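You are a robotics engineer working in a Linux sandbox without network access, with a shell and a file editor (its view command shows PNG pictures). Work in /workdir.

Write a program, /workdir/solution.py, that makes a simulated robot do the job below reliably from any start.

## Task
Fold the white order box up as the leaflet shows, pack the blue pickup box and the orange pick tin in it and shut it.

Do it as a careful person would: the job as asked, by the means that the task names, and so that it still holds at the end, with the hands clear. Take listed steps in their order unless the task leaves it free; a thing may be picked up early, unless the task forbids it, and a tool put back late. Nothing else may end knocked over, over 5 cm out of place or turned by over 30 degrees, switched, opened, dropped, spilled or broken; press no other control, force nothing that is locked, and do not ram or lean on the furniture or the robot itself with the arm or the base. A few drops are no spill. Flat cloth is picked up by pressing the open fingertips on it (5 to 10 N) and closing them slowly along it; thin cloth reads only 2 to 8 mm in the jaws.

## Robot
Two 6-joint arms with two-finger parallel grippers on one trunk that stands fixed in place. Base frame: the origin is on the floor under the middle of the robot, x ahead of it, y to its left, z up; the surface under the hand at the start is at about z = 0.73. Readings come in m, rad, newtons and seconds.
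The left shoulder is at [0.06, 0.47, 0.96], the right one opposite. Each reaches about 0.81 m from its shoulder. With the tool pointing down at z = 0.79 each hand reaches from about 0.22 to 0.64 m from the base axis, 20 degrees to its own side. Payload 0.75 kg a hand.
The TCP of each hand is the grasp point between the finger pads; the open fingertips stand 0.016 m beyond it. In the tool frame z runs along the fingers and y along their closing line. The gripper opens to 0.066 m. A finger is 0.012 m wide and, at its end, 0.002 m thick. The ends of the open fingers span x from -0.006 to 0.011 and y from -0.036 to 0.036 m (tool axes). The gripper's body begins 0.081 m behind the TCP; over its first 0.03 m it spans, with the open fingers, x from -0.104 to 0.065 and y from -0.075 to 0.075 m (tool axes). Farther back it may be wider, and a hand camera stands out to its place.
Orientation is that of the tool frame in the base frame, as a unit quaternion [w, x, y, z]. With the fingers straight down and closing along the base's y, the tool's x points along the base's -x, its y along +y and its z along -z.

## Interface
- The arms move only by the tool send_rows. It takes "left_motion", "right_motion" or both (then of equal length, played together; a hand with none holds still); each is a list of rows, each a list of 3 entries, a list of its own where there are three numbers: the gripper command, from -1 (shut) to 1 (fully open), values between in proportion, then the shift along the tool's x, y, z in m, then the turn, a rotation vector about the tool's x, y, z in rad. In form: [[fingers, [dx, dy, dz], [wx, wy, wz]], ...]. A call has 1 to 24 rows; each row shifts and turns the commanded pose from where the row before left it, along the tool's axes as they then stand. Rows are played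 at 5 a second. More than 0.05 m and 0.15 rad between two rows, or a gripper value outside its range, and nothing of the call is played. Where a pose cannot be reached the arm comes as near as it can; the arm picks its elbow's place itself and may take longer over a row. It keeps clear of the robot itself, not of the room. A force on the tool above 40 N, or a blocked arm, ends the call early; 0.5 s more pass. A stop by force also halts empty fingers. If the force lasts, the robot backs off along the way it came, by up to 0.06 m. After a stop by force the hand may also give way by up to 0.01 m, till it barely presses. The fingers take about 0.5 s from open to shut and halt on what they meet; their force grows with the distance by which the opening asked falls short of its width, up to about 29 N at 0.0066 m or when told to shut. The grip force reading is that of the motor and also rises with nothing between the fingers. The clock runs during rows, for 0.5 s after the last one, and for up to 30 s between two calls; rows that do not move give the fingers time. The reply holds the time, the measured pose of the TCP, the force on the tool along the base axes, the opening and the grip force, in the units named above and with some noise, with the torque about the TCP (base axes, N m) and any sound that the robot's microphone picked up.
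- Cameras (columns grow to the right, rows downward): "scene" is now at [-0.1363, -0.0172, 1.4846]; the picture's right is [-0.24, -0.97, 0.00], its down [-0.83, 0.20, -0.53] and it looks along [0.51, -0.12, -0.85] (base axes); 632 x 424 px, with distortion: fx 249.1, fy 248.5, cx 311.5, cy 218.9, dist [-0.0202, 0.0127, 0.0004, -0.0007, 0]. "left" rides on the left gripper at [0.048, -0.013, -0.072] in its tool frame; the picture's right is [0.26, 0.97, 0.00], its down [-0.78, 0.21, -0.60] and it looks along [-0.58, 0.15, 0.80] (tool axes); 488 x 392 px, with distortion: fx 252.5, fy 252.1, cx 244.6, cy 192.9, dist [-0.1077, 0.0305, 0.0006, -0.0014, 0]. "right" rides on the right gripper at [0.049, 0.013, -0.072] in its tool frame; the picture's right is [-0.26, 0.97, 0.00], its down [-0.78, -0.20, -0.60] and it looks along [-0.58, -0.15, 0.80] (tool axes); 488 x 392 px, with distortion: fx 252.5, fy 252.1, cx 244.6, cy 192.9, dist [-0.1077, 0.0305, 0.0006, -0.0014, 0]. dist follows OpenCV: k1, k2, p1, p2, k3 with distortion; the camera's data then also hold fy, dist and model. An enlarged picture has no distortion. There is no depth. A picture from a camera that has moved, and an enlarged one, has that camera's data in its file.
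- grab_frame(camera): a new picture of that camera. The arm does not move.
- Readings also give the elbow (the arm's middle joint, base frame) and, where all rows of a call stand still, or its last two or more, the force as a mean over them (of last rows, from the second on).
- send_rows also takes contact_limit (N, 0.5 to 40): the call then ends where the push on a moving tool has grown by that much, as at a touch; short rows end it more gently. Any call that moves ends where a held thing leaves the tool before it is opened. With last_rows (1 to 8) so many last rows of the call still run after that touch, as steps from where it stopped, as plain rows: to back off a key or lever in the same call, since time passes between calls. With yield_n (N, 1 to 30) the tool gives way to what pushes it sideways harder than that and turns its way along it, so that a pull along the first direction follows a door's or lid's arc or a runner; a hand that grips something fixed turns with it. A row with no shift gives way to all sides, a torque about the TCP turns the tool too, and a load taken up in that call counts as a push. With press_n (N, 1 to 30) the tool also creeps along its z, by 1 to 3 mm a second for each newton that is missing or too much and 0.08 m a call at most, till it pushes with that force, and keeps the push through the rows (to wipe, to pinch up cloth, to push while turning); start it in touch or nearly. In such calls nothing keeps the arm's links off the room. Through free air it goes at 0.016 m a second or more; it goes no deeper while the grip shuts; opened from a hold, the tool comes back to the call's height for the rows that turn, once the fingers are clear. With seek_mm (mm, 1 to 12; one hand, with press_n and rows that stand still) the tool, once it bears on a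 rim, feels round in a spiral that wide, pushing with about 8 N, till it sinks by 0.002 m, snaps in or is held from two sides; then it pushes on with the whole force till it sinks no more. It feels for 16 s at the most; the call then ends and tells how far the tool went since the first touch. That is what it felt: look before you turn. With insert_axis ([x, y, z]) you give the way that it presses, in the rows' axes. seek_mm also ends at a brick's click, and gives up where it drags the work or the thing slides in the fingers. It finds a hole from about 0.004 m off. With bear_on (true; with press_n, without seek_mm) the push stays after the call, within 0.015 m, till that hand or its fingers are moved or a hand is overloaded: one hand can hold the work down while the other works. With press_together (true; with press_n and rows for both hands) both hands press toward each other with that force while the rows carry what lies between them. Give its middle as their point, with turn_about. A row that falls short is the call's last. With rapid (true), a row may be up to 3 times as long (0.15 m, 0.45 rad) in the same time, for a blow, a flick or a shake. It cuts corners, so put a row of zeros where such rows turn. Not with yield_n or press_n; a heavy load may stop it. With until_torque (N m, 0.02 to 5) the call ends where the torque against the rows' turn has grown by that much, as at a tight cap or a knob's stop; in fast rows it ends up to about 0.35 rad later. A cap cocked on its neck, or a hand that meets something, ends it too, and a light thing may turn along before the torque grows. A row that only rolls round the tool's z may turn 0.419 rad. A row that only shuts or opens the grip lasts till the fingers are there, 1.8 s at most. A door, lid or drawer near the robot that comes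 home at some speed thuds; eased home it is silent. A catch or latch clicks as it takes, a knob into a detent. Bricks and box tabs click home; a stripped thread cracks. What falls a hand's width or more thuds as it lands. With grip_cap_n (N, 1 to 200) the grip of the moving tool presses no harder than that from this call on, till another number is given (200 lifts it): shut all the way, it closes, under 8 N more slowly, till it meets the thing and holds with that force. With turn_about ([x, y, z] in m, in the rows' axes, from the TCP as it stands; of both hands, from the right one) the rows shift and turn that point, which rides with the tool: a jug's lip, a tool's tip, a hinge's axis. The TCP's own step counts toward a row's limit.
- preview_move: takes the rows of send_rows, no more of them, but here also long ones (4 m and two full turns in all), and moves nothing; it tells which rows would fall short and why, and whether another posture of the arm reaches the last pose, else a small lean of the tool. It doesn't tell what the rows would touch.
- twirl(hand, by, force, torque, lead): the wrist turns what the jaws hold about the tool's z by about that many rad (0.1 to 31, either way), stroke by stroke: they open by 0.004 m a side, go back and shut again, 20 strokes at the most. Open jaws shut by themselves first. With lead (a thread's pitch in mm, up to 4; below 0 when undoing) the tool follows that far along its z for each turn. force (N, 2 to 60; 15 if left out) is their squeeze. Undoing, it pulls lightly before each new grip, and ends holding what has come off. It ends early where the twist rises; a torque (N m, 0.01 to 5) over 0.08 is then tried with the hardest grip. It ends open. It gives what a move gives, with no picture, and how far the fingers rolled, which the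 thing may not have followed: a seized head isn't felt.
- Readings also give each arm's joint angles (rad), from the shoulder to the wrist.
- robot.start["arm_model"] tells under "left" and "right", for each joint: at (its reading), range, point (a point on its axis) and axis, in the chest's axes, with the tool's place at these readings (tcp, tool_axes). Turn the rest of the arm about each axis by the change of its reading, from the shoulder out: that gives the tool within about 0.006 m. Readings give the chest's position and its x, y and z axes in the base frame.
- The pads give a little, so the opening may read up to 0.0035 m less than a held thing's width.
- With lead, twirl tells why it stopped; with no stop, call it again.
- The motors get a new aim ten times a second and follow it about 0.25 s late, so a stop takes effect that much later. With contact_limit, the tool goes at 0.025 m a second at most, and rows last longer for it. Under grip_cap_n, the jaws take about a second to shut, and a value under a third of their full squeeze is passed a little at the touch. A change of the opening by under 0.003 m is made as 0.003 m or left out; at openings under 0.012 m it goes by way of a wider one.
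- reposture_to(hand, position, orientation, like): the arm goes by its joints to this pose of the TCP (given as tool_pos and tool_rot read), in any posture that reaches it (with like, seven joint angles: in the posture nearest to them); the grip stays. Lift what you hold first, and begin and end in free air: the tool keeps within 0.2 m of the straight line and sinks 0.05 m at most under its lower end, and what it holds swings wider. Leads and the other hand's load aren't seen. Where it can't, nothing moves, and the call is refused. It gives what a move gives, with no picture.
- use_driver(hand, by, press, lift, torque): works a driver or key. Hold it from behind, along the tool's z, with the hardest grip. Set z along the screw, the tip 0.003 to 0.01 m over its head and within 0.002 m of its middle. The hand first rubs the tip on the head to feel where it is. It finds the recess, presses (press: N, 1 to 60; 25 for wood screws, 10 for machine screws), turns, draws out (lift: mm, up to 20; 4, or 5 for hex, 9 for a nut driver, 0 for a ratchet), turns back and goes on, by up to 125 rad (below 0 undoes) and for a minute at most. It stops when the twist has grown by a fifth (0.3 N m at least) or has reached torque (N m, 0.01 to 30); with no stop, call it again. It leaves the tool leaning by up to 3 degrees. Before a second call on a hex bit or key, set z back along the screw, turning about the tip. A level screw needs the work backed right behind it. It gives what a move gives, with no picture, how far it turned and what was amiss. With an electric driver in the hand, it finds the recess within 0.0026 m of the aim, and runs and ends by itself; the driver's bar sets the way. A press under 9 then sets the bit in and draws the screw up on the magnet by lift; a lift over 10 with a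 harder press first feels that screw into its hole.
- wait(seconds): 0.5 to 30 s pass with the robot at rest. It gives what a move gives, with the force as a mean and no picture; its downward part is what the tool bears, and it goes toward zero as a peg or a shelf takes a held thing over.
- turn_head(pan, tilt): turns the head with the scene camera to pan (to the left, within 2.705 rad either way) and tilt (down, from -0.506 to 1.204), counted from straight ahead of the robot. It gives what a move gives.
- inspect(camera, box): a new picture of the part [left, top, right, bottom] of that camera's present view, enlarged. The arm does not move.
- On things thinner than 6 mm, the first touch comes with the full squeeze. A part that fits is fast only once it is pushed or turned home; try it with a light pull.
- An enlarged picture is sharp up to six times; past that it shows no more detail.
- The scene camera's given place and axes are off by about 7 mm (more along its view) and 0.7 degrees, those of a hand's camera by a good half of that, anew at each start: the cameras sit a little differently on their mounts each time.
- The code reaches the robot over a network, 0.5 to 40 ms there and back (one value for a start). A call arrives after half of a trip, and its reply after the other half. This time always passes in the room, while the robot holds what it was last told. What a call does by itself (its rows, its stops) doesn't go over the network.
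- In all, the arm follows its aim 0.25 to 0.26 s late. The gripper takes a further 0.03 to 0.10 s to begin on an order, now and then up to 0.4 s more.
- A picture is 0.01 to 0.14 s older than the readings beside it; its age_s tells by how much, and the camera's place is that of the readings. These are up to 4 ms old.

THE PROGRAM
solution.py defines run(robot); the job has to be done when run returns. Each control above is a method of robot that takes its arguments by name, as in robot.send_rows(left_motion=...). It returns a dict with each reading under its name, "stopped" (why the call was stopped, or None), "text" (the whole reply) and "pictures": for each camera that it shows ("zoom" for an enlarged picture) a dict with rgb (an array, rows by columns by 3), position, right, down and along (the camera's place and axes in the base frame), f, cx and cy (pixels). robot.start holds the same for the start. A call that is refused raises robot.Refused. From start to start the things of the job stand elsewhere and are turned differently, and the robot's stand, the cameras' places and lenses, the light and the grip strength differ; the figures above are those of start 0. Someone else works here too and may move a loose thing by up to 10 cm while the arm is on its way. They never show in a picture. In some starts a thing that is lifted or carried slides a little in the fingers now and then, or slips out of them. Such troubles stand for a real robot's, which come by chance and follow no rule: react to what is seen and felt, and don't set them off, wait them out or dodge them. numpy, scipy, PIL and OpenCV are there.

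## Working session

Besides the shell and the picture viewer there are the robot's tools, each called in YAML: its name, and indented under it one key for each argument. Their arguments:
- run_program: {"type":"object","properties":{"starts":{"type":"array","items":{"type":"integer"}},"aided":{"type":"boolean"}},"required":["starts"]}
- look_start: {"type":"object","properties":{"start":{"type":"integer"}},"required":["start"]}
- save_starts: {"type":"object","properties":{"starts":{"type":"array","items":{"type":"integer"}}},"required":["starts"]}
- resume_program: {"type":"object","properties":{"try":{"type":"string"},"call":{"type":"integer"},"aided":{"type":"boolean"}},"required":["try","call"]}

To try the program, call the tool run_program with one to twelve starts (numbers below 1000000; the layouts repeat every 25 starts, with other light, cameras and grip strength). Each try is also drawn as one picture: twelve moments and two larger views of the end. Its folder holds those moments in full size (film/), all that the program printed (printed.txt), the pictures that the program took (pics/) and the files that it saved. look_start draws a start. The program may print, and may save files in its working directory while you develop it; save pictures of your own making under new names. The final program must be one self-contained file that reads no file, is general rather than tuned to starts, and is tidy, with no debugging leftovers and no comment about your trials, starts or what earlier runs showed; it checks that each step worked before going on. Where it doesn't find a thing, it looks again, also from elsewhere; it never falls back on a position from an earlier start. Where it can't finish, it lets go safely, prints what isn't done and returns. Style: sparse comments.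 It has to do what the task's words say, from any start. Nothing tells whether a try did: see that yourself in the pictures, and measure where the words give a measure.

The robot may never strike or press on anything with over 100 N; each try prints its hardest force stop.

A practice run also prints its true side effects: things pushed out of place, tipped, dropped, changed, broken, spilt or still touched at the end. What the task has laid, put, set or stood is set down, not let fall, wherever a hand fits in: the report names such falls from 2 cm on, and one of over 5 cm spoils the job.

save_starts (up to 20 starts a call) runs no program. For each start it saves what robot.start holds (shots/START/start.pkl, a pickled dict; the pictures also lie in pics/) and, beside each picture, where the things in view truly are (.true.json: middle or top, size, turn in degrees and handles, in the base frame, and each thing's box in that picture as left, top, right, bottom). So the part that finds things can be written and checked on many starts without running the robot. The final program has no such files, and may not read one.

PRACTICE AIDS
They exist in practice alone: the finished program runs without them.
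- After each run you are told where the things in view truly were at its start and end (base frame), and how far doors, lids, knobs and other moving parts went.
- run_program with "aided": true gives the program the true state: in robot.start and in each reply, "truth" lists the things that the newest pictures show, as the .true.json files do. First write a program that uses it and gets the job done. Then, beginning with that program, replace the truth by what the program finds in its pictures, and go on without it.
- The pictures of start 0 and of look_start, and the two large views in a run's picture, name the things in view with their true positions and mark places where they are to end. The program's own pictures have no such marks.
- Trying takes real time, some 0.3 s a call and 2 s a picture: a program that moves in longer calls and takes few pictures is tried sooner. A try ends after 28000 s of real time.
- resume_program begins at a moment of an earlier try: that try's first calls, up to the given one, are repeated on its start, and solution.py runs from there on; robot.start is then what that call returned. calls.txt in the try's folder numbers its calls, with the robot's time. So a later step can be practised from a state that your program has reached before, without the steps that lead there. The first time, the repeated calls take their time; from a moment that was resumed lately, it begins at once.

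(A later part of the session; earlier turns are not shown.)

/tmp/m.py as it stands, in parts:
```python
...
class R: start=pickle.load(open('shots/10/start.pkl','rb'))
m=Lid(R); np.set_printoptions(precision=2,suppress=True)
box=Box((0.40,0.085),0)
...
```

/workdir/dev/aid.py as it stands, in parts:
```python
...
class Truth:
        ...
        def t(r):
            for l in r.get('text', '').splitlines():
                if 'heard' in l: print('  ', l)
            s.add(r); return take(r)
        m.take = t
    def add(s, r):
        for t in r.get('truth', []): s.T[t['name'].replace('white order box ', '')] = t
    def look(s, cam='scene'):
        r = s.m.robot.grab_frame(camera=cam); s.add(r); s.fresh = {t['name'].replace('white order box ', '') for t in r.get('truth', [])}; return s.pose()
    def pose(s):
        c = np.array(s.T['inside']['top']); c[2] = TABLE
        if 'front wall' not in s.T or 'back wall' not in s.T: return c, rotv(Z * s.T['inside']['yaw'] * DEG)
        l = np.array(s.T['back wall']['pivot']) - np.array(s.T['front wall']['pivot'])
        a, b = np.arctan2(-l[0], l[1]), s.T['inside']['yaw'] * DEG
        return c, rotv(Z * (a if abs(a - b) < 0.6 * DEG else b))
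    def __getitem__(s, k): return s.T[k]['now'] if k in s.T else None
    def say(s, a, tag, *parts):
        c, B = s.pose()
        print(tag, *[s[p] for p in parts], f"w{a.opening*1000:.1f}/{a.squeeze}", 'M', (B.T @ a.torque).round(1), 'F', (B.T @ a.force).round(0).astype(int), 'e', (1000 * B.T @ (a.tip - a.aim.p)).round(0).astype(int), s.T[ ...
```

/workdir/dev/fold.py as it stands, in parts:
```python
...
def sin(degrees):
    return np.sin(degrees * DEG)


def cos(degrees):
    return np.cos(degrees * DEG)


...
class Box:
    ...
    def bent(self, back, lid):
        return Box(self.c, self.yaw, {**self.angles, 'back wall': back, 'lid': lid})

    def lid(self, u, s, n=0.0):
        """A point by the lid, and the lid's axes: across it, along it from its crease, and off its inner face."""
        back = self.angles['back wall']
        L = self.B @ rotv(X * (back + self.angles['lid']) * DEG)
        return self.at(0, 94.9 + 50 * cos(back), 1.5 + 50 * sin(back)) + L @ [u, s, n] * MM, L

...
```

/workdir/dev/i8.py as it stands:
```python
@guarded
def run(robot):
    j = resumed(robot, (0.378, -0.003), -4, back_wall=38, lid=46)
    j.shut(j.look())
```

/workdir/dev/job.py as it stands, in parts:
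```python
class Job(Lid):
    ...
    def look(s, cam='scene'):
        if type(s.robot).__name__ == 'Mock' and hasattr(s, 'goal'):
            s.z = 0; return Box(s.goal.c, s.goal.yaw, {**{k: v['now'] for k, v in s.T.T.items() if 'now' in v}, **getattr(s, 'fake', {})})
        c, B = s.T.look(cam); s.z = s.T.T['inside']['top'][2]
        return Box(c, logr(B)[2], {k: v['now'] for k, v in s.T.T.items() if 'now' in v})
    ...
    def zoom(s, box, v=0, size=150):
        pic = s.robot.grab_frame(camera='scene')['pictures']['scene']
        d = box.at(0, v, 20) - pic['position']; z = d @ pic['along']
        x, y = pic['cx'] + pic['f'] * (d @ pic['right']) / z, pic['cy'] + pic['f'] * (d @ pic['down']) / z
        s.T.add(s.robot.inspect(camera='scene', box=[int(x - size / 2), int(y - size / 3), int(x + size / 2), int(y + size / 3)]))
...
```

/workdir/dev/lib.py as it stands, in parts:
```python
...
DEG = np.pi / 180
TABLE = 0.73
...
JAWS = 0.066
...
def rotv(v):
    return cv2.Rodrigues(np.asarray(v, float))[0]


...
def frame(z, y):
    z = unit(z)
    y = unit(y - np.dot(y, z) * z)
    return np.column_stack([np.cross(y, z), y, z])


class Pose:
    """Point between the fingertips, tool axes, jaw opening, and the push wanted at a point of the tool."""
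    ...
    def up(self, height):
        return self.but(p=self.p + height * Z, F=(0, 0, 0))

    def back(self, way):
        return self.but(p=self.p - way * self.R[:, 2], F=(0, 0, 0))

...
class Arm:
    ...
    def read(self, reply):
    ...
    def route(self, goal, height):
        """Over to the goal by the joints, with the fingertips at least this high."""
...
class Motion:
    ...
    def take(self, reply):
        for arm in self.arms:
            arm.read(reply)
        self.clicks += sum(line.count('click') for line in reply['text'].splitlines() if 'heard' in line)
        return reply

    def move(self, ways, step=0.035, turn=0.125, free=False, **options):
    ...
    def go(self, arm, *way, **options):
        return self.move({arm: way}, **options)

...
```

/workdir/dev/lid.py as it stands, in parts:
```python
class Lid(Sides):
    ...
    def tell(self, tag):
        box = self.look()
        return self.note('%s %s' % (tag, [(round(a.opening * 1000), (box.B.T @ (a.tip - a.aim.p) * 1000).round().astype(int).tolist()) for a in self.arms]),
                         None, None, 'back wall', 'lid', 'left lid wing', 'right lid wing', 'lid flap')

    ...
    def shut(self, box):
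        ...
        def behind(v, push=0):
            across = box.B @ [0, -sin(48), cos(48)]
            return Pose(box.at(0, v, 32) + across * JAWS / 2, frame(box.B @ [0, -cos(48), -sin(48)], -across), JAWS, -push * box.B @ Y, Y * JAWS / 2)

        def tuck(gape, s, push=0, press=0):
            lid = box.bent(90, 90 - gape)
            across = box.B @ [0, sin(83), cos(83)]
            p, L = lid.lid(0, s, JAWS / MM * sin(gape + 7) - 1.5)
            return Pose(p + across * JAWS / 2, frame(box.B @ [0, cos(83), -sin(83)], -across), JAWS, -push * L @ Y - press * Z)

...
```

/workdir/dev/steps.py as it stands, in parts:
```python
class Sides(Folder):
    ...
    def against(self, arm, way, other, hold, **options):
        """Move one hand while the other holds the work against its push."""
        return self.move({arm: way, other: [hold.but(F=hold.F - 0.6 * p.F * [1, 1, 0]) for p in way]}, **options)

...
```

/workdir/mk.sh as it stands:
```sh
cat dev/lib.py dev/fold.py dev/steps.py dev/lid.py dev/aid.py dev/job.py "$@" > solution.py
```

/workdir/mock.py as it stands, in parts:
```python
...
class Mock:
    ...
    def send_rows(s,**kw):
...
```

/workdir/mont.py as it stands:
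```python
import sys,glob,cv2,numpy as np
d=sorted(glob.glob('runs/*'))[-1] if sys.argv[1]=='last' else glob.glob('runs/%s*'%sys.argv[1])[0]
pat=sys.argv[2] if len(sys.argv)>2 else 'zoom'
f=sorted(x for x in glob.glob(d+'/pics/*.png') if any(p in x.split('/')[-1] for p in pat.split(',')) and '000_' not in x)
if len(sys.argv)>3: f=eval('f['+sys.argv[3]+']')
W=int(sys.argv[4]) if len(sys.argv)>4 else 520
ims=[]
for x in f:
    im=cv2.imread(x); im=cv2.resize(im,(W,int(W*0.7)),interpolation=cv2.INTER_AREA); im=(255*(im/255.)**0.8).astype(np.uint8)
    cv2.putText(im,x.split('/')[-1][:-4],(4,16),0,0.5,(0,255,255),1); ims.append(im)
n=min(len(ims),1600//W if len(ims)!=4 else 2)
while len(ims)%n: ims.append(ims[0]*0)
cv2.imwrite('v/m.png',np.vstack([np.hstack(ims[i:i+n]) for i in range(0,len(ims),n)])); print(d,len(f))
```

View /workdir/v/m.png

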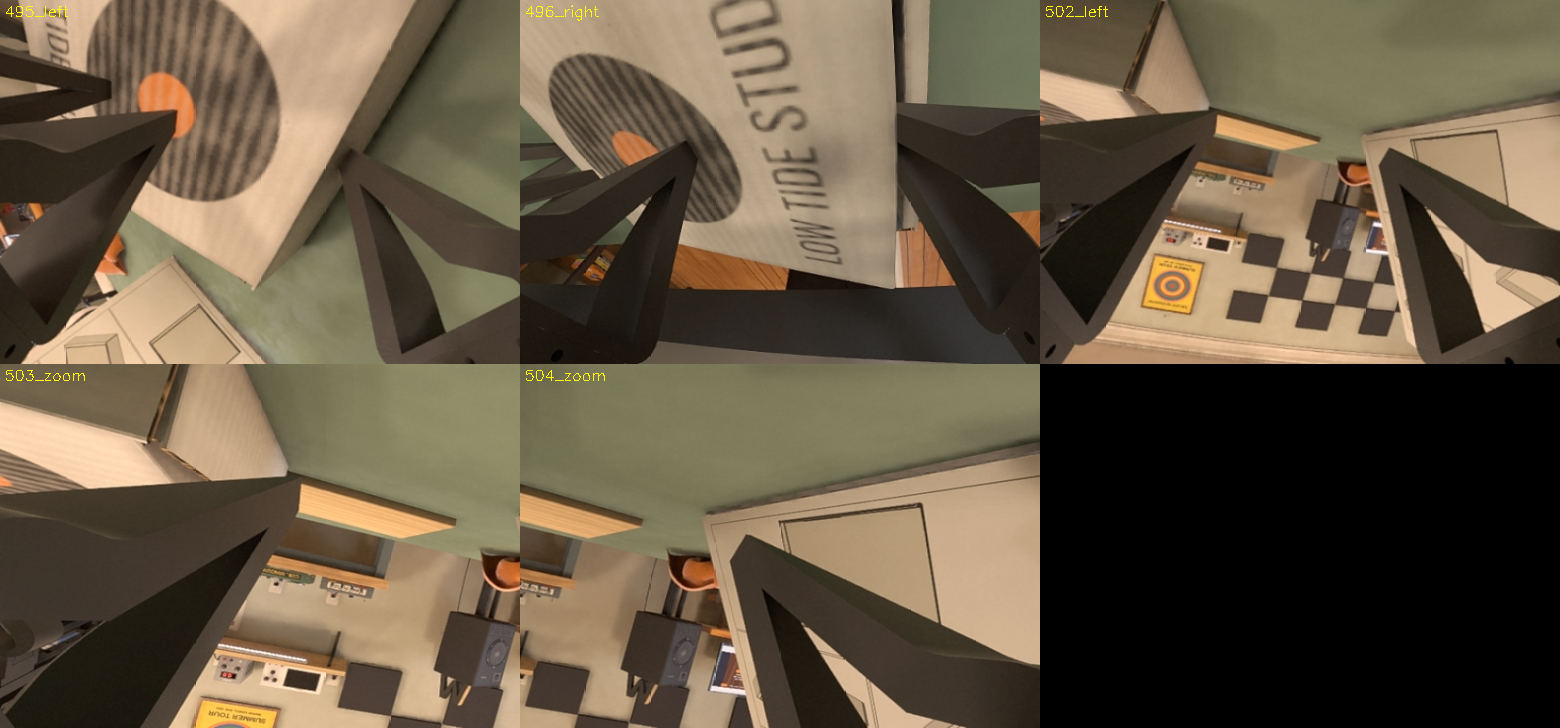

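```bash
cd /workdir && tail -22 runs/065_start10/printed.txt | cut -c1-200; grep -o "^[a-z]* {'name': 'blue.*" runs/067_start10/printed.txt; head -12 runs/067_start10/printed.txt; python - <<'EOF'
import cv2
im=cv2.imread('runs/066_start10/pics/464_scene.png'); print(im.shape)
cv2.imwrite('v/m.png',cv2.resize(im[110:290,180:420],None,fx=4,fy=4,interpolation=cv2.INTER_CUBIC))
EOF
```

```text
free [(30, [0, 0, 0]), (30, [0, 0, 0])]  38.6 46.1 68.3 65.1 -9.6 [362   9] 0 -89
backed [(40, [-4, -1, -9]), (40, [4, 2, -7])]  40.1 45.4 70.9 68.5 -9.6 [355   9] 1 -89
round [(26, [-1, -1, -10]), (26, [0, 1, -7])]  39.2 43.6 132.1 130.8 -9.6 [352   8] 0 -89
pinched [(5, [-1, -3, -9]), (6, [-1, -2, -6])]  39.6 43.5 172.0 171.2 -9.6 [353  10] 0 -89
held [(45, [1, 1, -8]), (5, [-2, 0, -4])]  43.3 54.0 96.0 172.0 -9.6 [339  10] 0 -90
flap [(2, [2, 0, -3]), (5, [-1, 0, -4])]  43.8 54.3 95.9 171.9 -3.4 [342  11] 0 -90
folded [(2, [10, -10, -2]), (5, [-1, 1, -3])]  42.1 56.3 95.9 172.0 113.3 [341   6] 1 -89
let go [(2, [2, -1, 1]), (0, [0, 0, 0])]  39.8 50.8 95.9 103.4 60.8 [323  10] 1 -89
turned  33.4 43.3 68.6 [350 -12] 5 -5
turned back [(0, [4, 1, 3]), (0, [0, 1, 0])]  34.5 44.7 95.9 103.3 58.5 [378  -3] 0 -4
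held 0.0517 8.7
held 0.0405 1.6
lowered [(66, [1, -4, 4]), (0, [1, 2, 1])]  90.5 58.2 95.6 103.3 58.3 [378  -7] 0 -5
on lid [(66, [10, 2, 3]), (63, [15, -15, 2])]  84.9 72.1 94.6 103.0 100.5 [378  -7] 0 -5
FAILED stopped in row 3 (right hand): the force on the tool passed its limit at 40 N (the readings are from after the stop); the commanded pose is now the measured one ['run:749', 'shut:669']
scene {'name': 'blue pickup box', 'centre': [0.35, -0.022, 0.743], 'yaw': 86.0}
left {'name': 'blue pickup box', 'centre': [0.35, -0.022, 0.743], 'yaw': 86.0}
scene {'name': 'white order box', 'centre': [0.38, -0.009, 0.731], 'yaw': -4.0}
scene {'name': 'blue pickup box', 'centre': [0.35, -0.022, 0.743], 'yaw': 86.0}
scene {'name': 'white order box inside', 'top': [0.38, -0.007, 0.733], 'yaw': -4.0}
scene {'name': 'orange pick tin', 'centre': [0.419, -0.029, 0.741], 'yaw': -93.0}
scene {'name': 'white order box lid flap', 'centre': [0.375, -0.08, 0.806], 'pivot': [0.375, -0.086, 0.825], 'now': 122.1}
scene {'name': 'white order box back wall', 'centre': [0.387, 0.089, 0.757], 'pivot': [0.386, 0.088, 0.731], 'now': 86.1}
scene {'name': 'white order box lid', 'centre': [0.381, 0.002, 0.803], 'pivot': [0.387, 0.091, 0.781], 'now': 79.9}
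scene {'name': 'white order box wall top', 'centre': [0.373, -0.102, 0.782], 'pivot': [0.373, -0.106, 0.782], 'now': 80.8}
scene {'name': 'white order box right back ear', 'centre': [0.45, 0.08, 0.757], 'pivot': [0.478, 0.078, 0.757], 'now': 89.3}
scene {'name': 'white order box left back ear', 'centre': [0.322, 0.089, 0.757], 'pivot': [0.294, 0.09, 0.757], 'now': 89.3}
scene {'name': 'white order box inner wall', 'centre': [0.374, -0.098, 0.758], 'pivot': [0.374, -0.099, 0.783], 'now': 98.3}
scene {'name': 'white order box right lid wing', 'centre': [0.462, -0.011, 0.786], 'pivot': [0.467, -0.004, 0.803], 'now': 102.9}
(424, 632, 3)
```

View /workdir/v/m.png

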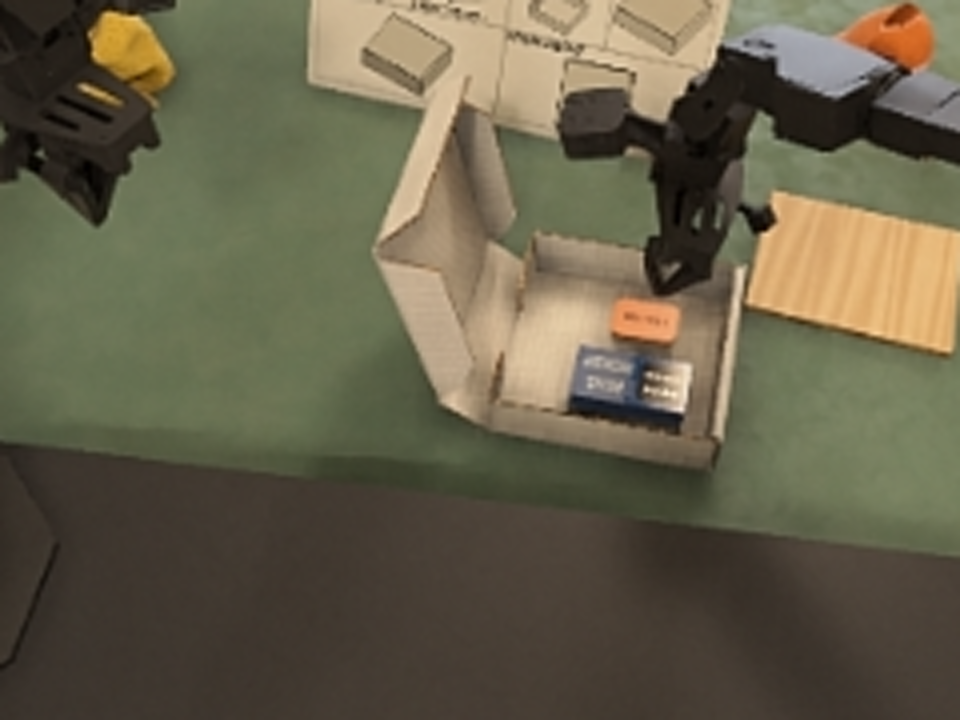

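```bash
cd /workdir && cat > dev/i9.py <<'EOF'
@guarded
def run(robot):
    j = Job(robot)
    a = j.right
    def say(tag):
        for cam in ('left', 'right'): j.T.look(cam)
        b = j.look(); T = j.T.T
        c = np.array(T['white order box']['centre']) if 'white order box' in T else b.c
        A = b.B.T @ (a.tip + a.R @ Y * 0.033 - b.c) * 1000; A2 = b.B.T @ (a.tip - a.R @ Y * 0.033 - b.c) * 1000
        print(tag, [b.angles[k] for k in ('back wall', 'lid', 'lid flap', 'left lid wing', 'right lid wing')], b.c[:2], A.round(), A2.round(), a.force, a.torque)
    say('0')
    for d in ((0, 0, -4), (0, 0, -4), (0, 0, -4), (0, -4, 0), (0, -4, 0), (0, -4, 0), (0, -4, 0), (0, -4, 0), (0, 0, -4), (0, 0, -4)):
        r = j.take(robot.send_rows(right_motion=[[1, (a.R.T @ np.array(d) / 1000).tolist(), [0, 0, 0]], [1, [0, 0, 0], [0, 0, 0]], [1, [0, 0, 0], [0, 0, 0]]]))
        say((d, r['stopped']))
    j.zoom(j.look(), 0, 120)
EOF
sh mk.sh dev/i9.py
```

```text
(no output)
```

resume_program:
  try: "066_start10"
  call: 444
  aided: true

```text
start 10: the program crashed; ended at 387 s after 1 calls; force stops 0; side effects: wj box back is still touched; wj box lid is still touched; wj box flap is still touched; picture: runs/068_start10/film.png
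truly, at the start (base frame, m): white order box middle [0.447, 0.113, 0.731], turned 2.0 degrees; blue pickup box middle [0.499, -0.257, 0.749], turned -179.0 degrees; white order box inside top [0.447, 0.115, 0.733], turned 2.0 degrees; orange pick tin middle [0.501, -0.17, 0.747], turned 173.0 degrees; white order box left side middle [0.33, 0.109, 0.731], turned to 0.0 degrees (shut 90.0, open 0.0); white order box inner wall middle [0.453, -0.065, 0.731], turned to 0.0 degrees (shut 90.0, open 0.0); order board middle [0.5, -0.215, 0.734], turned 178.0 degrees; white order box wall top middle [0.452, -0.037, 0.731], turned to -0.0 degrees (shut 90.0, open 0.0); white order box left front ear middle [0.335, -0.013, 0.731], turned to -0.0 degrees (shut 90.0, open 0.0); white order box left back ear middle [0.326, 0.23, 0.731], turned to 0.0 degrees (shut 90.0, open 0.0); white order box front wall middle [0.451, -0.009, 0.731], turned to -0.0 degrees (shut 90.0, open 0.0); white order box back wall middle [0.443, 0.235, 0.731], turned to -0.0 degrees (shut 90.0, open 0.0); white order box right front ear middle [0.568, -0.005, 0.731], turned to -0.0 degrees (shut 90.0, open 0.0); white order box left lid wing middle [0.332, 0.351, 0.731], turned to 0.0 degrees (shut 90.0, open 0.0); white order box right side middle [0.564, 0.117, 0.731], turned to 0.0 degrees (shut 90.0, open 0.0); white order box lid middle [0.438, 0.351, 0.731], turned to 0.0 degrees (shut 90.0, open 0.0)
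truly, at the end (base frame, m): white order box middle [0.38, -0.009, 0.731], turned -4.0 degrees; white order box lid flap middle [0.375, -0.08, 0.806], turned to 122.1 degrees (shut 90.0, open 0.0); white order box back wall middle [0.387, 0.089, 0.757], turned to 86.1 degrees (shut 90.0, open 0.0); white order box lid middle [0.381, 0.002, 0.803], turned to 79.9 degrees (shut 90.0, open 0.0); white order box wall top middle [0.373, -0.102, 0.782], turned to 80.8 degrees (shut 90.0, open 0.0); white order box inner wall middle [0.374, -0.098, 0.758], turned to 98.3 degrees (shut 90.0, open 0.0); white order box front wall middle [0.373, -0.105, 0.757], turned to 89.5 degrees (shut 90.0, open 0.0); white order box left lid wing middle [0.295, 0.0, 0.785], turned to 95.3 degrees (shut 90.0, open 0.0); white order box left side middle [0.288, -0.003, 0.757], turned to 88.8 degrees (shut 90.0, open 0.0); order board middle [0.514, -0.223, 0.734], turned 171.0 degrees; order box leaflet middle [0.756, 0.132, 0.863], turned -100.0 degrees
truly, parts that move: white order box left side turns from 90 (shut) to 0 (open) degrees: 0 at the start, 0 to 88.8 on the way, 88.8 at the end; white order box inner wall turns from 90 (shut) to 0 (open) degrees: 0 at the start, 0 to 98.3 on the way, 98.3 at the end; white order box wall top turns from 90 (shut) to 0 (open) degrees: -0 at the start, -0 to 80.8 on the way, 80.8 at the end; white order box left front ear turns from 90 (shut) to 0 (open) degrees: -0 at the start, -0 to -0 on the way, -0 at the end; white order box left back ear turns from 90 (shut) to 0 (open) degrees: 0 at the start, 0 to 0 on the way, 0 at the end; white order box front wall turns from 90 (shut) to 0 (open) degrees: -0 at the start, -0 to 89.5 on the way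, 89.5 at the end; white order box back wall turns from 90 (shut) to 0 (open) degrees: -0 at the start, -0 to 86.1 on the way, 86.1 at the end; white order box right front ear turns from 90 (shut) to 0 (open) degrees: -0 at the start, -0 to -0 on the way, -0 at the end
Traceback (most recent call last):
  File "solution.py", line 736, in run
    try: f(robot)
         ~^^^^^^^
  File "solution.py", line 751, in run
    say('0')
    ~~~^^^^^
  File "solution.py", line 746, in say
    for cam in ('left', 'right'): j.T.look(cam)
                                  ~~~~~~~~^^^^^
  File "solution.py", line 694, in look
    r = s.m.robot.grab_frame(camera=cam); s.add(r); s.fresh = {t['name'].replace('white order box ', '') for t in r.get('truth', [])}; return s.pose()
                                                                                                                                              ~~~~~~^^
  File "solution.py", line 696, in pose
    c = np.array(s.T['inside']['top']); c[2] = TABLE
                 ~~~^^^^^^^^^^
KeyError: 'inside'
```

```bash
cd /workdir && python - <<'EOF'
import re
s=open('dev/aid.py').read()
a=s.index("    def add(s, r):"); b=s.index("    def __getitem__")
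s=s[:a]+'''    def add(s, r):
        T = {t['name'].replace('white order box ', ''): t for t in r.get('truth', [])}
        s.T.update(T)
        pts = [(T[k][f], uv) for k, f, uv in (('inside', 'top', (0, 0)), ('white order box', 'centre', (0, -1.7)), ('left side', 'pivot', (-91.5, -1.7)),
               ('right side', 'pivot', (91.5, -1.7)), ('front wall', 'pivot', (0, -98.3)), ('back wall', 'pivot', (0, 94.9))) if k in T]
        if not pts: return
        P, Q = np.array([p[:2] for p, _ in pts]), np.array([q for _, q in pts]) / 1000
        s.z = np.mean([p[2] for p, _ in pts]) + 0.0015
        yaws = [T[k]['yaw'] * DEG for k in ('inside', 'white order box') if k in T]
        a = yaws[0] if yaws else getattr(s, 'yaw', 0)
        if np.ptp(Q, axis=0).max() > 0.09:
            p, q = P - P.mean(0), Q - Q.mean(0)
            b = np.arctan2((q[:, 0] * p[:, 1] - q[:, 1] * p[:, 0]).sum(), (p * q).sum())
            a = b if not yaws or abs(a - b) < 0.6 * DEG else a
        s.yaw, s.c = a, np.r_[(P - Q @ rotv(Z * a)[:2, :2].T).mean(0), TABLE]
    def look(s, cam='scene'):
        r = s.m.robot.grab_frame(camera=cam); s.add(r); s.fresh = {t['name'].replace('white order box ', '') for t in r.get('truth', [])}; return s.pose()
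    def pose(s):
        return s.c, rotv(Z * s.yaw)
'''+s[b:]
open('dev/aid.py','w').write(s)
s=open('dev/job.py').read()
s=s.replace("s.z = s.T.T['inside']['top'][2]","s.z = s.T.z")
open('dev/job.py','w').write(s)
EOF
sh mk.sh dev/i9.py; python mock.py 10 | tail -3 | cut -c1-200
```

```text
Traceback (most recent call last):
  File "/workdir/mock.py", line 38, in <module>
    runpy.run_path('solution.py')['run'](Mock(int(sys.argv[1])))
    ~~~~~~~~~~~~~~~~~~~~~~~~~~~~~~~~~~~~^^^^^^^^^^^^^^^^^^^^^^^^
  File "solution.py", line 745, in run
    try: f(robot)
         ~^^^^^^^
  File "solution.py", line 760, in run
    say('0')
    ~~~^^^^^
  File "solution.py", line 759, in say
    print(tag, [b.angles[k] for k in ('back wall', 'lid', 'lid flap', 'left lid wing', 'right lid wing')], b.c[:2], A.round(), A2.round(), a.force, a.torque)
                ~~~~~~~~^^^
KeyError: 'lid flap'
```

resume_program:
  try: "066_start10"
  call: 444
  aided: true

```text
start 10: the program ran to its end; ended at 399 s after 46 calls; force stops 0; side effects: wj box back is still touched; wj box lid is still touched; wj box flap is still touched; picture: runs/069_start10/film.png
truly, at the start (base frame, m): white order box middle [0.447, 0.113, 0.731], turned 2.0 degrees; blue pickup box middle [0.499, -0.257, 0.749], turned -179.0 degrees; white order box inside top [0.447, 0.115, 0.733], turned 2.0 degrees; orange pick tin middle [0.501, -0.17, 0.747], turned 173.0 degrees; white order box left side middle [0.33, 0.109, 0.731], turned to 0.0 degrees (shut 90.0, open 0.0); white order box inner wall middle [0.453, -0.065, 0.731], turned to 0.0 degrees (shut 90.0, open 0.0); order board middle [0.5, -0.215, 0.734], turned 178.0 degrees; white order box wall top middle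 [0.452, -0.037, 0.731], turned to -0.0 degrees (shut 90.0, open 0.0); white order box left front ear middle [0.335, -0.013, 0.731], turned to -0.0 degrees (shut 90.0, open 0.0); white order box left back ear middle [0.326, 0.23, 0.731], turned to 0.0 degrees (shut 90.0, open 0.0); white order box front wall middle [0.451, -0.009, 0.731], turned to -0.0 degrees (shut 90.0, open 0.0); white order box back wall middle [0.443, 0.235, 0.731], turned to -0.0 degrees (shut 90.0, open 0.0); white order box right front ear middle [0.568, -0.005, 0.731], turned to -0.0 degrees (shut 90.0, open 0.0); white order box left lid wing middle [0.332, 0.351, 0.731], turned to 0.0 degrees (shut 90.0, open 0.0); white order box right side middle [0.564, 0.117, 0.731], turned to 0.0 degrees (shut 90.0, open 0.0); white order box lid middle [0.438, 0.351, 0.731], turned to 0.0 degrees (shut 90.0, open 0.0)
truly, at the end (base frame, m): white order box middle [0.378, -0.012, 0.731], turned -4.0 degrees; white order box lid flap middle [0.372, -0.084, 0.796], turned to 122.4 degrees (shut 90.0, open 0.0); white order box back wall middle [0.385, 0.086, 0.757], turned to 86.6 degrees (shut 90.0, open 0.0); white order box lid middle [0.379, -0.002, 0.798], turned to 82.7 degrees (shut 90.0, open 0.0); white order box wall top middle [0.371, -0.105, 0.782], turned to 80.8 degrees (shut 90.0, open 0.0); white order box inner wall middle [0.371, -0.101, 0.758], turned to 98.3 degrees (shut 90.0, open 0.0); white order box front wall middle [0.37, -0.108, 0.757], turned to 89.5 degrees (shut 90.0, open 0.0); white order box left back ear middle [0.321, 0.086, 0.757], turned to 89.3 degrees (shut 90.0, open 0.0); white order box right lid wing middle [0.461, -0.015, 0.78], turned to 102.5 degrees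 (shut 90.0, open 0.0); white order box left lid wing middle [0.293, -0.003, 0.78], turned to 94.9 degrees (shut 90.0, open 0.0); white order box right side middle [0.47, -0.019, 0.757], turned to 88.8 degrees (shut 90.0, open 0.0); white order box left side middle [0.286, -0.005, 0.757], turned to 88.8 degrees (shut 90.0, open 0.0); order board middle [0.514, -0.223, 0.734], turned 171.0 degrees; order box leaflet middle [0.756, 0.132, 0.863], turned -100.0 degrees
truly, parts that move: white order box left side turns from 90 (shut) to 0 (open) degrees: 0 at the start, 0 to 88.8 on the way, 88.8 at the end; white order box inner wall turns from 90 (shut) to 0 (open) degrees: 0 at the start, 0 to 98.3 on the way, 98.3 at the end; white order box wall top turns from 90 (shut) to 0 (open) degrees: -0 at the start, -0 to 80.8 on the way, 80.8 at the end; white order box left front ear turns from 90 (shut) to 0 (open) degrees: -0 at the start, -0 to -0 on the way, -0 at the end; white order box left back ear turns from 90 (shut) to 0 (open) degrees: 0 at the start, 0 to 89.3 on the way, 89.3 at the end; white order box front wall turns from 90 (shut) to 0 (open) degrees: -0 at the start, -0 to 89.5 on the way, 89.5 at the end; white order box back wall turns from 90 (shut) to 0 (open) degrees: -0 at the start, -0 to 86.6 on the way, 86.6 at the end; white order box right front ear turns from 90 (shut) to 0 (open) degrees: -0 at the start, -0 to -0 on the way, -0 at the end
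0 [86.1, 79.9, 122.1, 95.3, 102.9] [ 0.38  -0.007] [ -1. -72.  67.] [ 0. -7. 77.] [ 3.  -5.4 12.8] [ 0.94 -0.03  0.39]
((0, 0, -4), None) [86.2, 80.2, 122.1, 95.2, 102.9] [ 0.38  -0.007] [ -1. -72.  67.] [ 0. -7. 77.] [-0.6 -8.5 13.9] [0.85 0.09 0.36]
((0, 0, -4), None) [86.2, 80.5, 122.1, 95.2, 102.9] [ 0.381 -0.006] [ -1. -72.  66.] [ 0. -7. 76.] [ -1.9 -12.1  16.4] [1.04 0.07 0.39]
((0, 0, -4), None) [86.4, 81.8, 122.2, 94.9, 102.9] [ 0.382 -0.006] [ -1. -71.  65.] [ 0. -6. 76.] [ -3.4 -13.7  19. ] [1.33 0.04 0.44]
((0, -4, 0), None) [86.4, 81.7, 122.2, 94.9, 102.9] [ 0.382 -0.006] [ -1. -72.  63.] [ 0. -7. 75.] [ 1.5 -7.  15.5] [ 1.46 -0.08  0.36]
((0, -4, 0), None) [86.4, 81.5, 122.3, 94.9, 102.9] [ 0.382 -0.005] [ -1. -73.  62.] [ 0. -8. 74.] [ 4.2 -3.8 13.3] [ 1.38 -0.07  0.25]
((0, -4, 0), None) [86.5, 81.9, 122.3, 94.9, 102.9] [ 0.381 -0.006] [ -1. -73.  61.] [-0. -8. 73.] [5.2 1.6 9.7] [ 1.16 -0.12 -0.01]
((0, -4, 0), None) [86.5, 82.0, 122.3, 94.9, 102.9] [ 0.38  -0.007] [ -1. -73.  60.] [-0. -8. 73.] [ 5.6  2.9 10.1] [ 1.19 -0.12 -0.13]
((0, -4, 0), None) [86.6, 82.0, 122.4, 94.9, 102.9] [ 0.378 -0.01 ] [ -1. -73.  60.] [-0. -8. 73.] [6.  4.4 8.9] [ 1.13 -0.08 -0.14]
((0, 0, -4), None) [86.5, 82.3, 122.4, 94.9, 102.9] [ 0.378 -0.01 ] [ -1. -73.  60.] [ 0. -8. 72.] [ 3.   0.9 12.6] [ 1.45 -0.08 -0.08]
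((0, 0, -4), None) [86.6, 82.7, 122.4, 94.9, 102.9] [ 0.378 -0.01 ] [ -1. -73.  58.] [-0. -8. 71.] [ 1.8 -2.  14.8] [1.72 0.05 0.04]
```

```bash
cd /workdir
python - <<'EOF'
s=open('dev/lid.py').read()
a=s.index("        def tuck(gape, s")
s=s[:a]+'''        def tuck(gape, s, tilt, push=0, press=0):
            """One fingertip on the lid, so far from its crease; the other hangs over the flap."""
            p, L = box.bent(88, 92 - gape).lid(0, s, -1.5)
            across = L @ [0, cos(tilt), sin(tilt)]
            return Pose(p + across * JAWS / 2, frame(L @ [0, -sin(tilt), cos(tilt)], across), JAWS, -push * L @ Y - press * Z)
        self.move({left: left.route(behind(260), TABLE + 0.09), right: right.route(stop.back(0.015), TABLE + 0.09)}, free=True)
        self.go(right, stop, step=0.008)
        self.against(left, [behind(v, 0 if v > 190 else 4) for v in (220, 195, 180, 165, 150, 135, 120, 110, 102, 97, 97)], right, stop)
        self.tell('lowered')
        over = tuck(32, 155, 32)
        self.go(right, stop.back(0.05), tuck(32, 240, 38).up(0.02), tuck(32, 200, 34).up(0.04), over.up(0.04), over.up(0.018), free=True)
        self.go(right, over, tuck(22, 155, 22), step=0.012)
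        self.tell('on lid')
        for way in ([(21, 140, 21, 1), (20, 132, 20, 4), (19, 124, 20, 7)], [(18, 117, 20, 8), (17, 115, 20, 8)], [(14, 115, 20, 8, 1), (11, 115, 20, 8, 2), (8, 115, 20, 8, 2), (6, 115, 20, 8, 2)],
                    [(6, 120, 14, 4, 2), (6, 125, 7, 1, 2), (5, 129, 0, 0, 3)]):
            self.move({right: [tuck(*step) for step in way], left: [behind(97 + 4 * (step[2] < 15), step[3]) for step in way]})
            self.tell(way[-1])
        self.zoom(box, 0, 160)
        self.go(left, behind(150).up(0.06))
        self.go(right, tuck(3, 129, -4, 0, 4), tuck(0, 129, -7, 0, 6), tuck(0, 129, -7, 0, 16), tuck(0, 129, -7, 0, 16))
        self.tell('pressed')
        self.zoom(box, 0, 160)
        self.go(right, tuck(0, 129, -7), tuck(0, 129, -7).up(0.08))
        self.tell('shut')
        self.take(self.robot.wait(seconds=10))
        self.tell('later')
        self.zoom(box, 0, 160)
'''
open('dev/lid.py','w').write(s)
EOF
sh mk.sh dev/i8.py; python mock.py 10 | cut -c1-200 | grep -E "UNR|TOO|Err|FAIL|line"
```

```text
UNR HANDS 8 ['shut:668'] 0.023
```

resume_program:
  try: "065_start10"
  call: 415
  aided: true

```text
start 10: the program ran to its end; ended at 391 s after 39 calls; force stops 1, the hardest at 40 N; side effects: wj box lid is still touched; wj box flap is still touched; picture: runs/070_start10/film.png
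truly, at the start (base frame, m): white order box middle [0.447, 0.113, 0.731], turned 2.0 degrees; blue pickup box middle [0.499, -0.257, 0.749], turned -179.0 degrees; white order box inside top [0.447, 0.115, 0.733], turned 2.0 degrees; orange pick tin middle [0.501, -0.17, 0.747], turned 173.0 degrees; white order box left side middle [0.33, 0.109, 0.731], turned to 0.0 degrees (shut 90.0, open 0.0); white order box inner wall middle [0.453, -0.065, 0.731], turned to 0.0 degrees (shut 90.0, open 0.0); order board middle [0.5, -0.215, 0.734], turned 178.0 degrees; white order box wall top middle [0.452, -0.037, 0.731], turned to -0.0 degrees (shut 90.0, open 0.0); white order box left front ear middle [0.335, -0.013, 0.731], turned to -0.0 degrees (shut 90.0, open 0.0); white order box left back ear middle [0.326, 0.23, 0.731], turned to 0.0 degrees (shut 90.0, open 0.0); white order box front wall middle [0.451, -0.009, 0.731], turned to -0.0 degrees (shut 90.0, open 0.0); white order box back wall middle [0.443, 0.235, 0.731], turned to -0.0 degrees (shut 90.0, open 0.0); white order box right front ear middle [0.568, -0.005, 0.731], turned to -0.0 degrees (shut 90.0, open 0.0); white order box left lid wing middle [0.332, 0.351, 0.731], turned to 0.0 degrees (shut 90.0, open 0.0); white order box right side middle [0.564, 0.117, 0.731], turned to 0.0 degrees (shut 90.0, open 0.0); white order box lid middle [0.438, 0.351, 0.731], turned to 0.0 degrees (shut 90.0, open 0.0)
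truly, at the end (base frame, m): white order box middle [0.38, -0.008, 0.731], turned -4.0 degrees; blue pickup box middle [0.35, -0.023, 0.743], turned 86.0 degrees; white order box lid flap middle [0.374, -0.078, 0.815], turned to 119.3 degrees (shut 90.0, open 0.0); white order box lid middle [0.381, 0.004, 0.808], turned to 77.0 degrees (shut 90.0, open 0.0); white order box wall top middle [0.373, -0.102, 0.782], turned to 80.8 degrees (shut 90.0, open 0.0); white order box inner wall middle [0.373, -0.098, 0.758], turned to 98.3 degrees (shut 90.0, open 0.0); white order box front wall middle [0.372, -0.105, 0.757], turned to 89.5 degrees (shut 90.0, open 0.0); white order box left lid wing middle [0.295, 0.002, 0.791], turned to 94.7 degrees (shut 90.0, open 0.0); white order box back wall middle [0.387, 0.09, 0.757], turned to 85.8 degrees (shut 90.0, open 0.0); white order box right side middle [0.472, -0.015, 0.757], turned to 88.8 degrees (shut 90.0, open 0.0); white order box left side middle [0.288, -0.001, 0.757], turned to 88.8 degrees (shut 90.0, open 0.0); white order box left back ear middle [0.323, 0.09, 0.757], turned to 89.3 degrees (shut 90.0, open 0.0); order board middle [0.514, -0.222, 0.734], turned 171.0 degrees; order box leaflet middle [0.756, 0.132, 0.863], turned -100.0 degrees
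truly, parts that move: white order box left side turns from 90 (shut) to 0 (open) degrees: 0 at the start, 0 to 88.8 on the way, 88.8 at the end; white order box inner wall turns from 90 (shut) to 0 (open) degrees: 0 at the start, 0 to 98.3 on the way, 98.3 at the end; white order box wall top turns from 90 (shut) to 0 (open) degrees: -0 at the start, -0 to 80.8 on the way, 80.8 at the end; white order box left front ear turns from 90 (shut) to 0 (open) degrees: -0 at the start, -0 to -0 on the way, -0 at the end; white order box left back ear turns from 90 (shut) to 0 (open) degrees: 0 at the start, 0 to 89.4 on the way, 89.3 at the end; white order box front wall turns from 90 (shut) to 0 (open) degrees: -0 at the start, -0 to 89.5 on the way, 89.5 at the end; white order box back wall turns from 90 (shut) to 0 (open) degrees: -0 at the start, -0 to 87.8 on the way, 85.8 at the end; white order box right front ear turns from 90 (shut) to 0 (open) degrees: -0 at the start, -0 to -0 on the way, -0 at the end
lowered [(66, [-7, -2, -3]), (0, [-3, 1, -3])]  85.4 67.2 95.7 103.3 58.3 [379  -7] 0 -5
on lid [(66, [-7, -4, -3]), (66, [-2, 2, -1])]  85.5 71.6 95.7 103.3 58.3 [379  -8] 0 -5
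(19, 124, 20, 7) [(66, [-7, -3, -3]), (66, [0, 4, -4])]  85.7 75.9 95.6 103.2 106.6 [379  -8] 0 -5
(17, 115, 20, 8) [(66, [-7, -3, -4]), (66, [1, 0, -1])]  85.9 77.8 95.3 103.0 118.8 [379  -7] 0 -4
(6, 115, 20, 8, 2) [(66, [-7, -3, -4]), (66, [1, 0, -4])]  87.1 88.2 94.7 102.2 118.0 [380  -6] 1 -4
(5, 129, 0, 0, 3) [(66, [-4, 1, -7]), (66, [3, 17, 17])]  87.5 75.9 94.7 102.2 119.5 [380  -7] 0 -4
FAILED stopped in row 6 (right hand): the force on the tool passed its limit at 40 N (the readings are from after the stop); the commanded pose is now the measured one ['run:755', 'shut:672', 'go:215']
```

```bash
cd /workdir
python - <<'EOF'
s=open('dev/lid.py').read()
a=s.index("        for way in ([(21, 140, 21, 1)")
b=s.index("        self.tell('pressed')")
s=s[:a]+'''        for way in ([(21, 140, 20, 1), (20, 132, 18, 4), (19, 124, 17, 7)], [(18, 118, 16, 8), (17, 117, 16, 8)], [(14, 117, 16, 8, 1), (12, 117, 16, 8, 2), (10, 117, 16, 8, 2)],
                    [(10, 121, 16, 3, 2), (10, 127, 16, 0, 2), (10, 134, 16, -1.5, 2), (10, 140, 16, -1.5, 2)], [(9, 140, 8, -1, 2), (7, 140, 0, 0, 3)]):
            self.move({right: [tuck(*step) for step in way], left: [behind(97 + 4 * (step[3] < 1), max(step[3], 0)) for step in way]})
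            self.tell(way[-1])
        self.zoom(box, 0, 160)
        self.go(left, behind(150).up(0.06))
        self.go(right, tuck(3, 140, -4, 0, 4), tuck(0, 140, -7, 0, 6), tuck(0, 140, -7, 0, 16), tuck(0, 140, -7, 0, 16))
'''+s[b:]
s=s.replace("self.go(right, tuck(0, 129, -7), tuck(0, 129, -7).up(0.08))","self.go(right, tuck(0, 140, -7), tuck(0, 140, -7).up(0.08))")
open('dev/lid.py','w').write(s)
EOF
sh mk.sh dev/i8.py; python mock.py 10 | cut -c1-200 | grep -E "UNR|TOO|Err|FAIL|line"
```

```text
UNR HANDS 7 ['shut:668'] 0.026
UNR HANDS 8 ['shut:668'] 0.018
UNR HANDS 9 ['shut:668'] 0.029
```

resume_program:
  try: "065_start10"
  call: 415
  aided: true

```text
start 10: the program ran to its end; ended at 405 s after 56 calls; force stops 0; side effects: none; picture: runs/071_start10/film.png
truly, at the start (base frame, m): white order box middle [0.447, 0.113, 0.731], turned 2.0 degrees; blue pickup box middle [0.499, -0.257, 0.749], turned -179.0 degrees; white order box inside top [0.447, 0.115, 0.733], turned 2.0 degrees; orange pick tin middle [0.501, -0.17, 0.747], turned 173.0 degrees; white order box left side middle [0.33, 0.109, 0.731], turned to 0.0 degrees (shut 90.0, open 0.0); white order box inner wall middle [0.453, -0.065, 0.731], turned to 0.0 degrees (shut 90.0, open 0.0); order board middle [0.5, -0.215, 0.734], turned 178.0 degrees; white order box wall top middle [0.452, -0.037, 0.731], turned to -0.0 degrees (shut 90.0, open 0.0); white order box left front ear middle [0.335, -0.013, 0.731], turned to -0.0 degrees (shut 90.0, open 0.0); white order box left back ear middle [0.326, 0.23, 0.731], turned to 0.0 degrees (shut 90.0, open 0.0); white order box front wall middle [0.451, -0.009, 0.731], turned to -0.0 degrees (shut 90.0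, open 0.0); white order box back wall middle [0.443, 0.235, 0.731], turned to -0.0 degrees (shut 90.0, open 0.0); white order box right front ear middle [0.568, -0.005, 0.731], turned to -0.0 degrees (shut 90.0, open 0.0); white order box left lid wing middle [0.332, 0.351, 0.731], turned to 0.0 degrees (shut 90.0, open 0.0); white order box right side middle [0.564, 0.117, 0.731], turned to 0.0 degrees (shut 90.0, open 0.0); white order box lid middle [0.438, 0.351, 0.731], turned to 0.0 degrees (shut 90.0, open 0.0)
truly, at the end (base frame, m): white order box middle [0.378, -0.011, 0.731], turned -5.0 degrees; blue pickup box middle [0.349, -0.025, 0.743], turned 85.0 degrees; white order box inside top [0.378, -0.009, 0.733], turned -5.0 degrees; white order box wall top middle [0.37, -0.104, 0.782], turned to 80.9 degrees (shut 90.0, open 0.0); white order box back wall middle [0.387, 0.086, 0.757], turned to 87.6 degrees (shut 90.0, open 0.0); white order box left back ear middle [0.323, 0.087, 0.757], turned to 89.7 degrees (shut 90.0, open 0.0); white order box inner wall middle [0.37, -0.101, 0.758], turned to 98.2 degrees (shut 90.0, open 0.0); white order box lid middle [0.379, -0.004, 0.778], turned to 94.4 degrees (shut 90.0, open 0.0); white order box front wall middle [0.37, -0.108, 0.757], turned to 89.5 degrees (shut 90.0, open 0.0); white order box lid flap middle [0.371, -0.096, 0.754], turned to 85.3 degrees (shut 90.0, open 0.0); white order box right lid wing middle [0.461, -0.014, 0.759], turned to 102.4 degrees (shut 90.0, open 0.0); white order box left lid wing middle [0.293, 0.001, 0.758], turned to 94.8 degrees (shut 90.0, open 0.0); white order box left side middle [0.287, -0.003, 0.757], turned to 89.6 degrees (shut 90.0, open 0.0); white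 order box right side middle [0.469, -0.019, 0.757], turned to 89.6 degrees (shut 90.0, open 0.0); order board middle [0.514, -0.222, 0.734], turned 171.0 degrees; order box leaflet middle [0.756, 0.132, 0.863], turned -100.0 degrees
truly, parts that move: white order box left side turns from 90 (shut) to 0 (open) degrees: 0 at the start, 0 to 89.6 on the way, 89.6 at the end; white order box inner wall turns from 90 (shut) to 0 (open) degrees: 0 at the start, 0 to 98.3 on the way, 98.2 at the end; white order box wall top turns from 90 (shut) to 0 (open) degrees: -0 at the start, -0 to 80.9 on the way, 80.9 at the end; white order box left front ear turns from 90 (shut) to 0 (open) degrees: -0 at the start, -0 to -0 on the way, -0 at the end; white order box left back ear turns from 90 (shut) to 0 (open) degrees: 0 at the start, 0 to 89.7 on the way, 89.7 at the end; white order box front wall turns from 90 (shut) to 0 (open) degrees: -0 at the start, -0 to 89.5 on the way, 89.5 at the end; white order box back wall turns from 90 (shut) to 0 (open) degrees: -0 at the start, -0 to 87.6 on the way, 87.6 at the end; white order box right front ear turns from 90 (shut) to 0 (open) degrees: -0 at the start, -0 to -0 on the way, -0 at the end
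lowered [(66, [-7, -2, -3]), (0, [-3, 2, -3])]  85.6 66.9 95.7 103.3 58.3 [379  -7] 0 -5
on lid [(66, [-7, -4, -3]), (66, [-1, 1, -1])]  85.8 71.8 95.7 103.3 58.3 [379  -8] 0 -5
(19, 124, 17, 7) [(66, [-6, -3, -3]), (66, [0, 2, -4])]  85.7 76.1 95.6 103.2 99.5 [379  -8] 0 -5
(17, 117, 16, 8) [(66, [-7, -3, -3]), (66, [1, 0, -2])]  85.8 77.2 95.5 103.1 111.0 [380  -7] 0 -4
(10, 117, 16, 8, 2) [(66, [-7, -3, -3]), (66, [1, 0, -2])]  86.6 83.6 94.8 102.5 111.2 [380  -7] 0 -4
(10, 140, 16, -1.5, 2) [(66, [-3, 2, -6]), (66, [-2, -2, -4])]  86.8 84.5 94.8 102.5 91.2 [378  -9] 0 -5
(7, 140, 0, 0, 3) [(66, [-3, 2, -6]), (66, [-2, -5, -6])]  87.2 88.4 94.8 102.4 90.0 [378  -9] 0 -5
pressed [(66, [-4, 2, -7]), (65, [-1, -3, -5])]  87.6 94.5 94.8 102.4 85.3 [378  -9] 0 -5
shut [(66, [-4, 2, -7]), (66, [-1, -3, -3])]  87.6 94.4 94.8 102.4 85.3 [378  -9] 0 -5
later [(66, [-4, 3, -7]), (66, [0, -1, 1])]  87.6 94.4 94.8 102.4 85.3 [378  -9] 0 -5
```

```bash
cd /workdir
python mont.py 071 zoom -3: 520
```

```text
runs/071_start10 3
```

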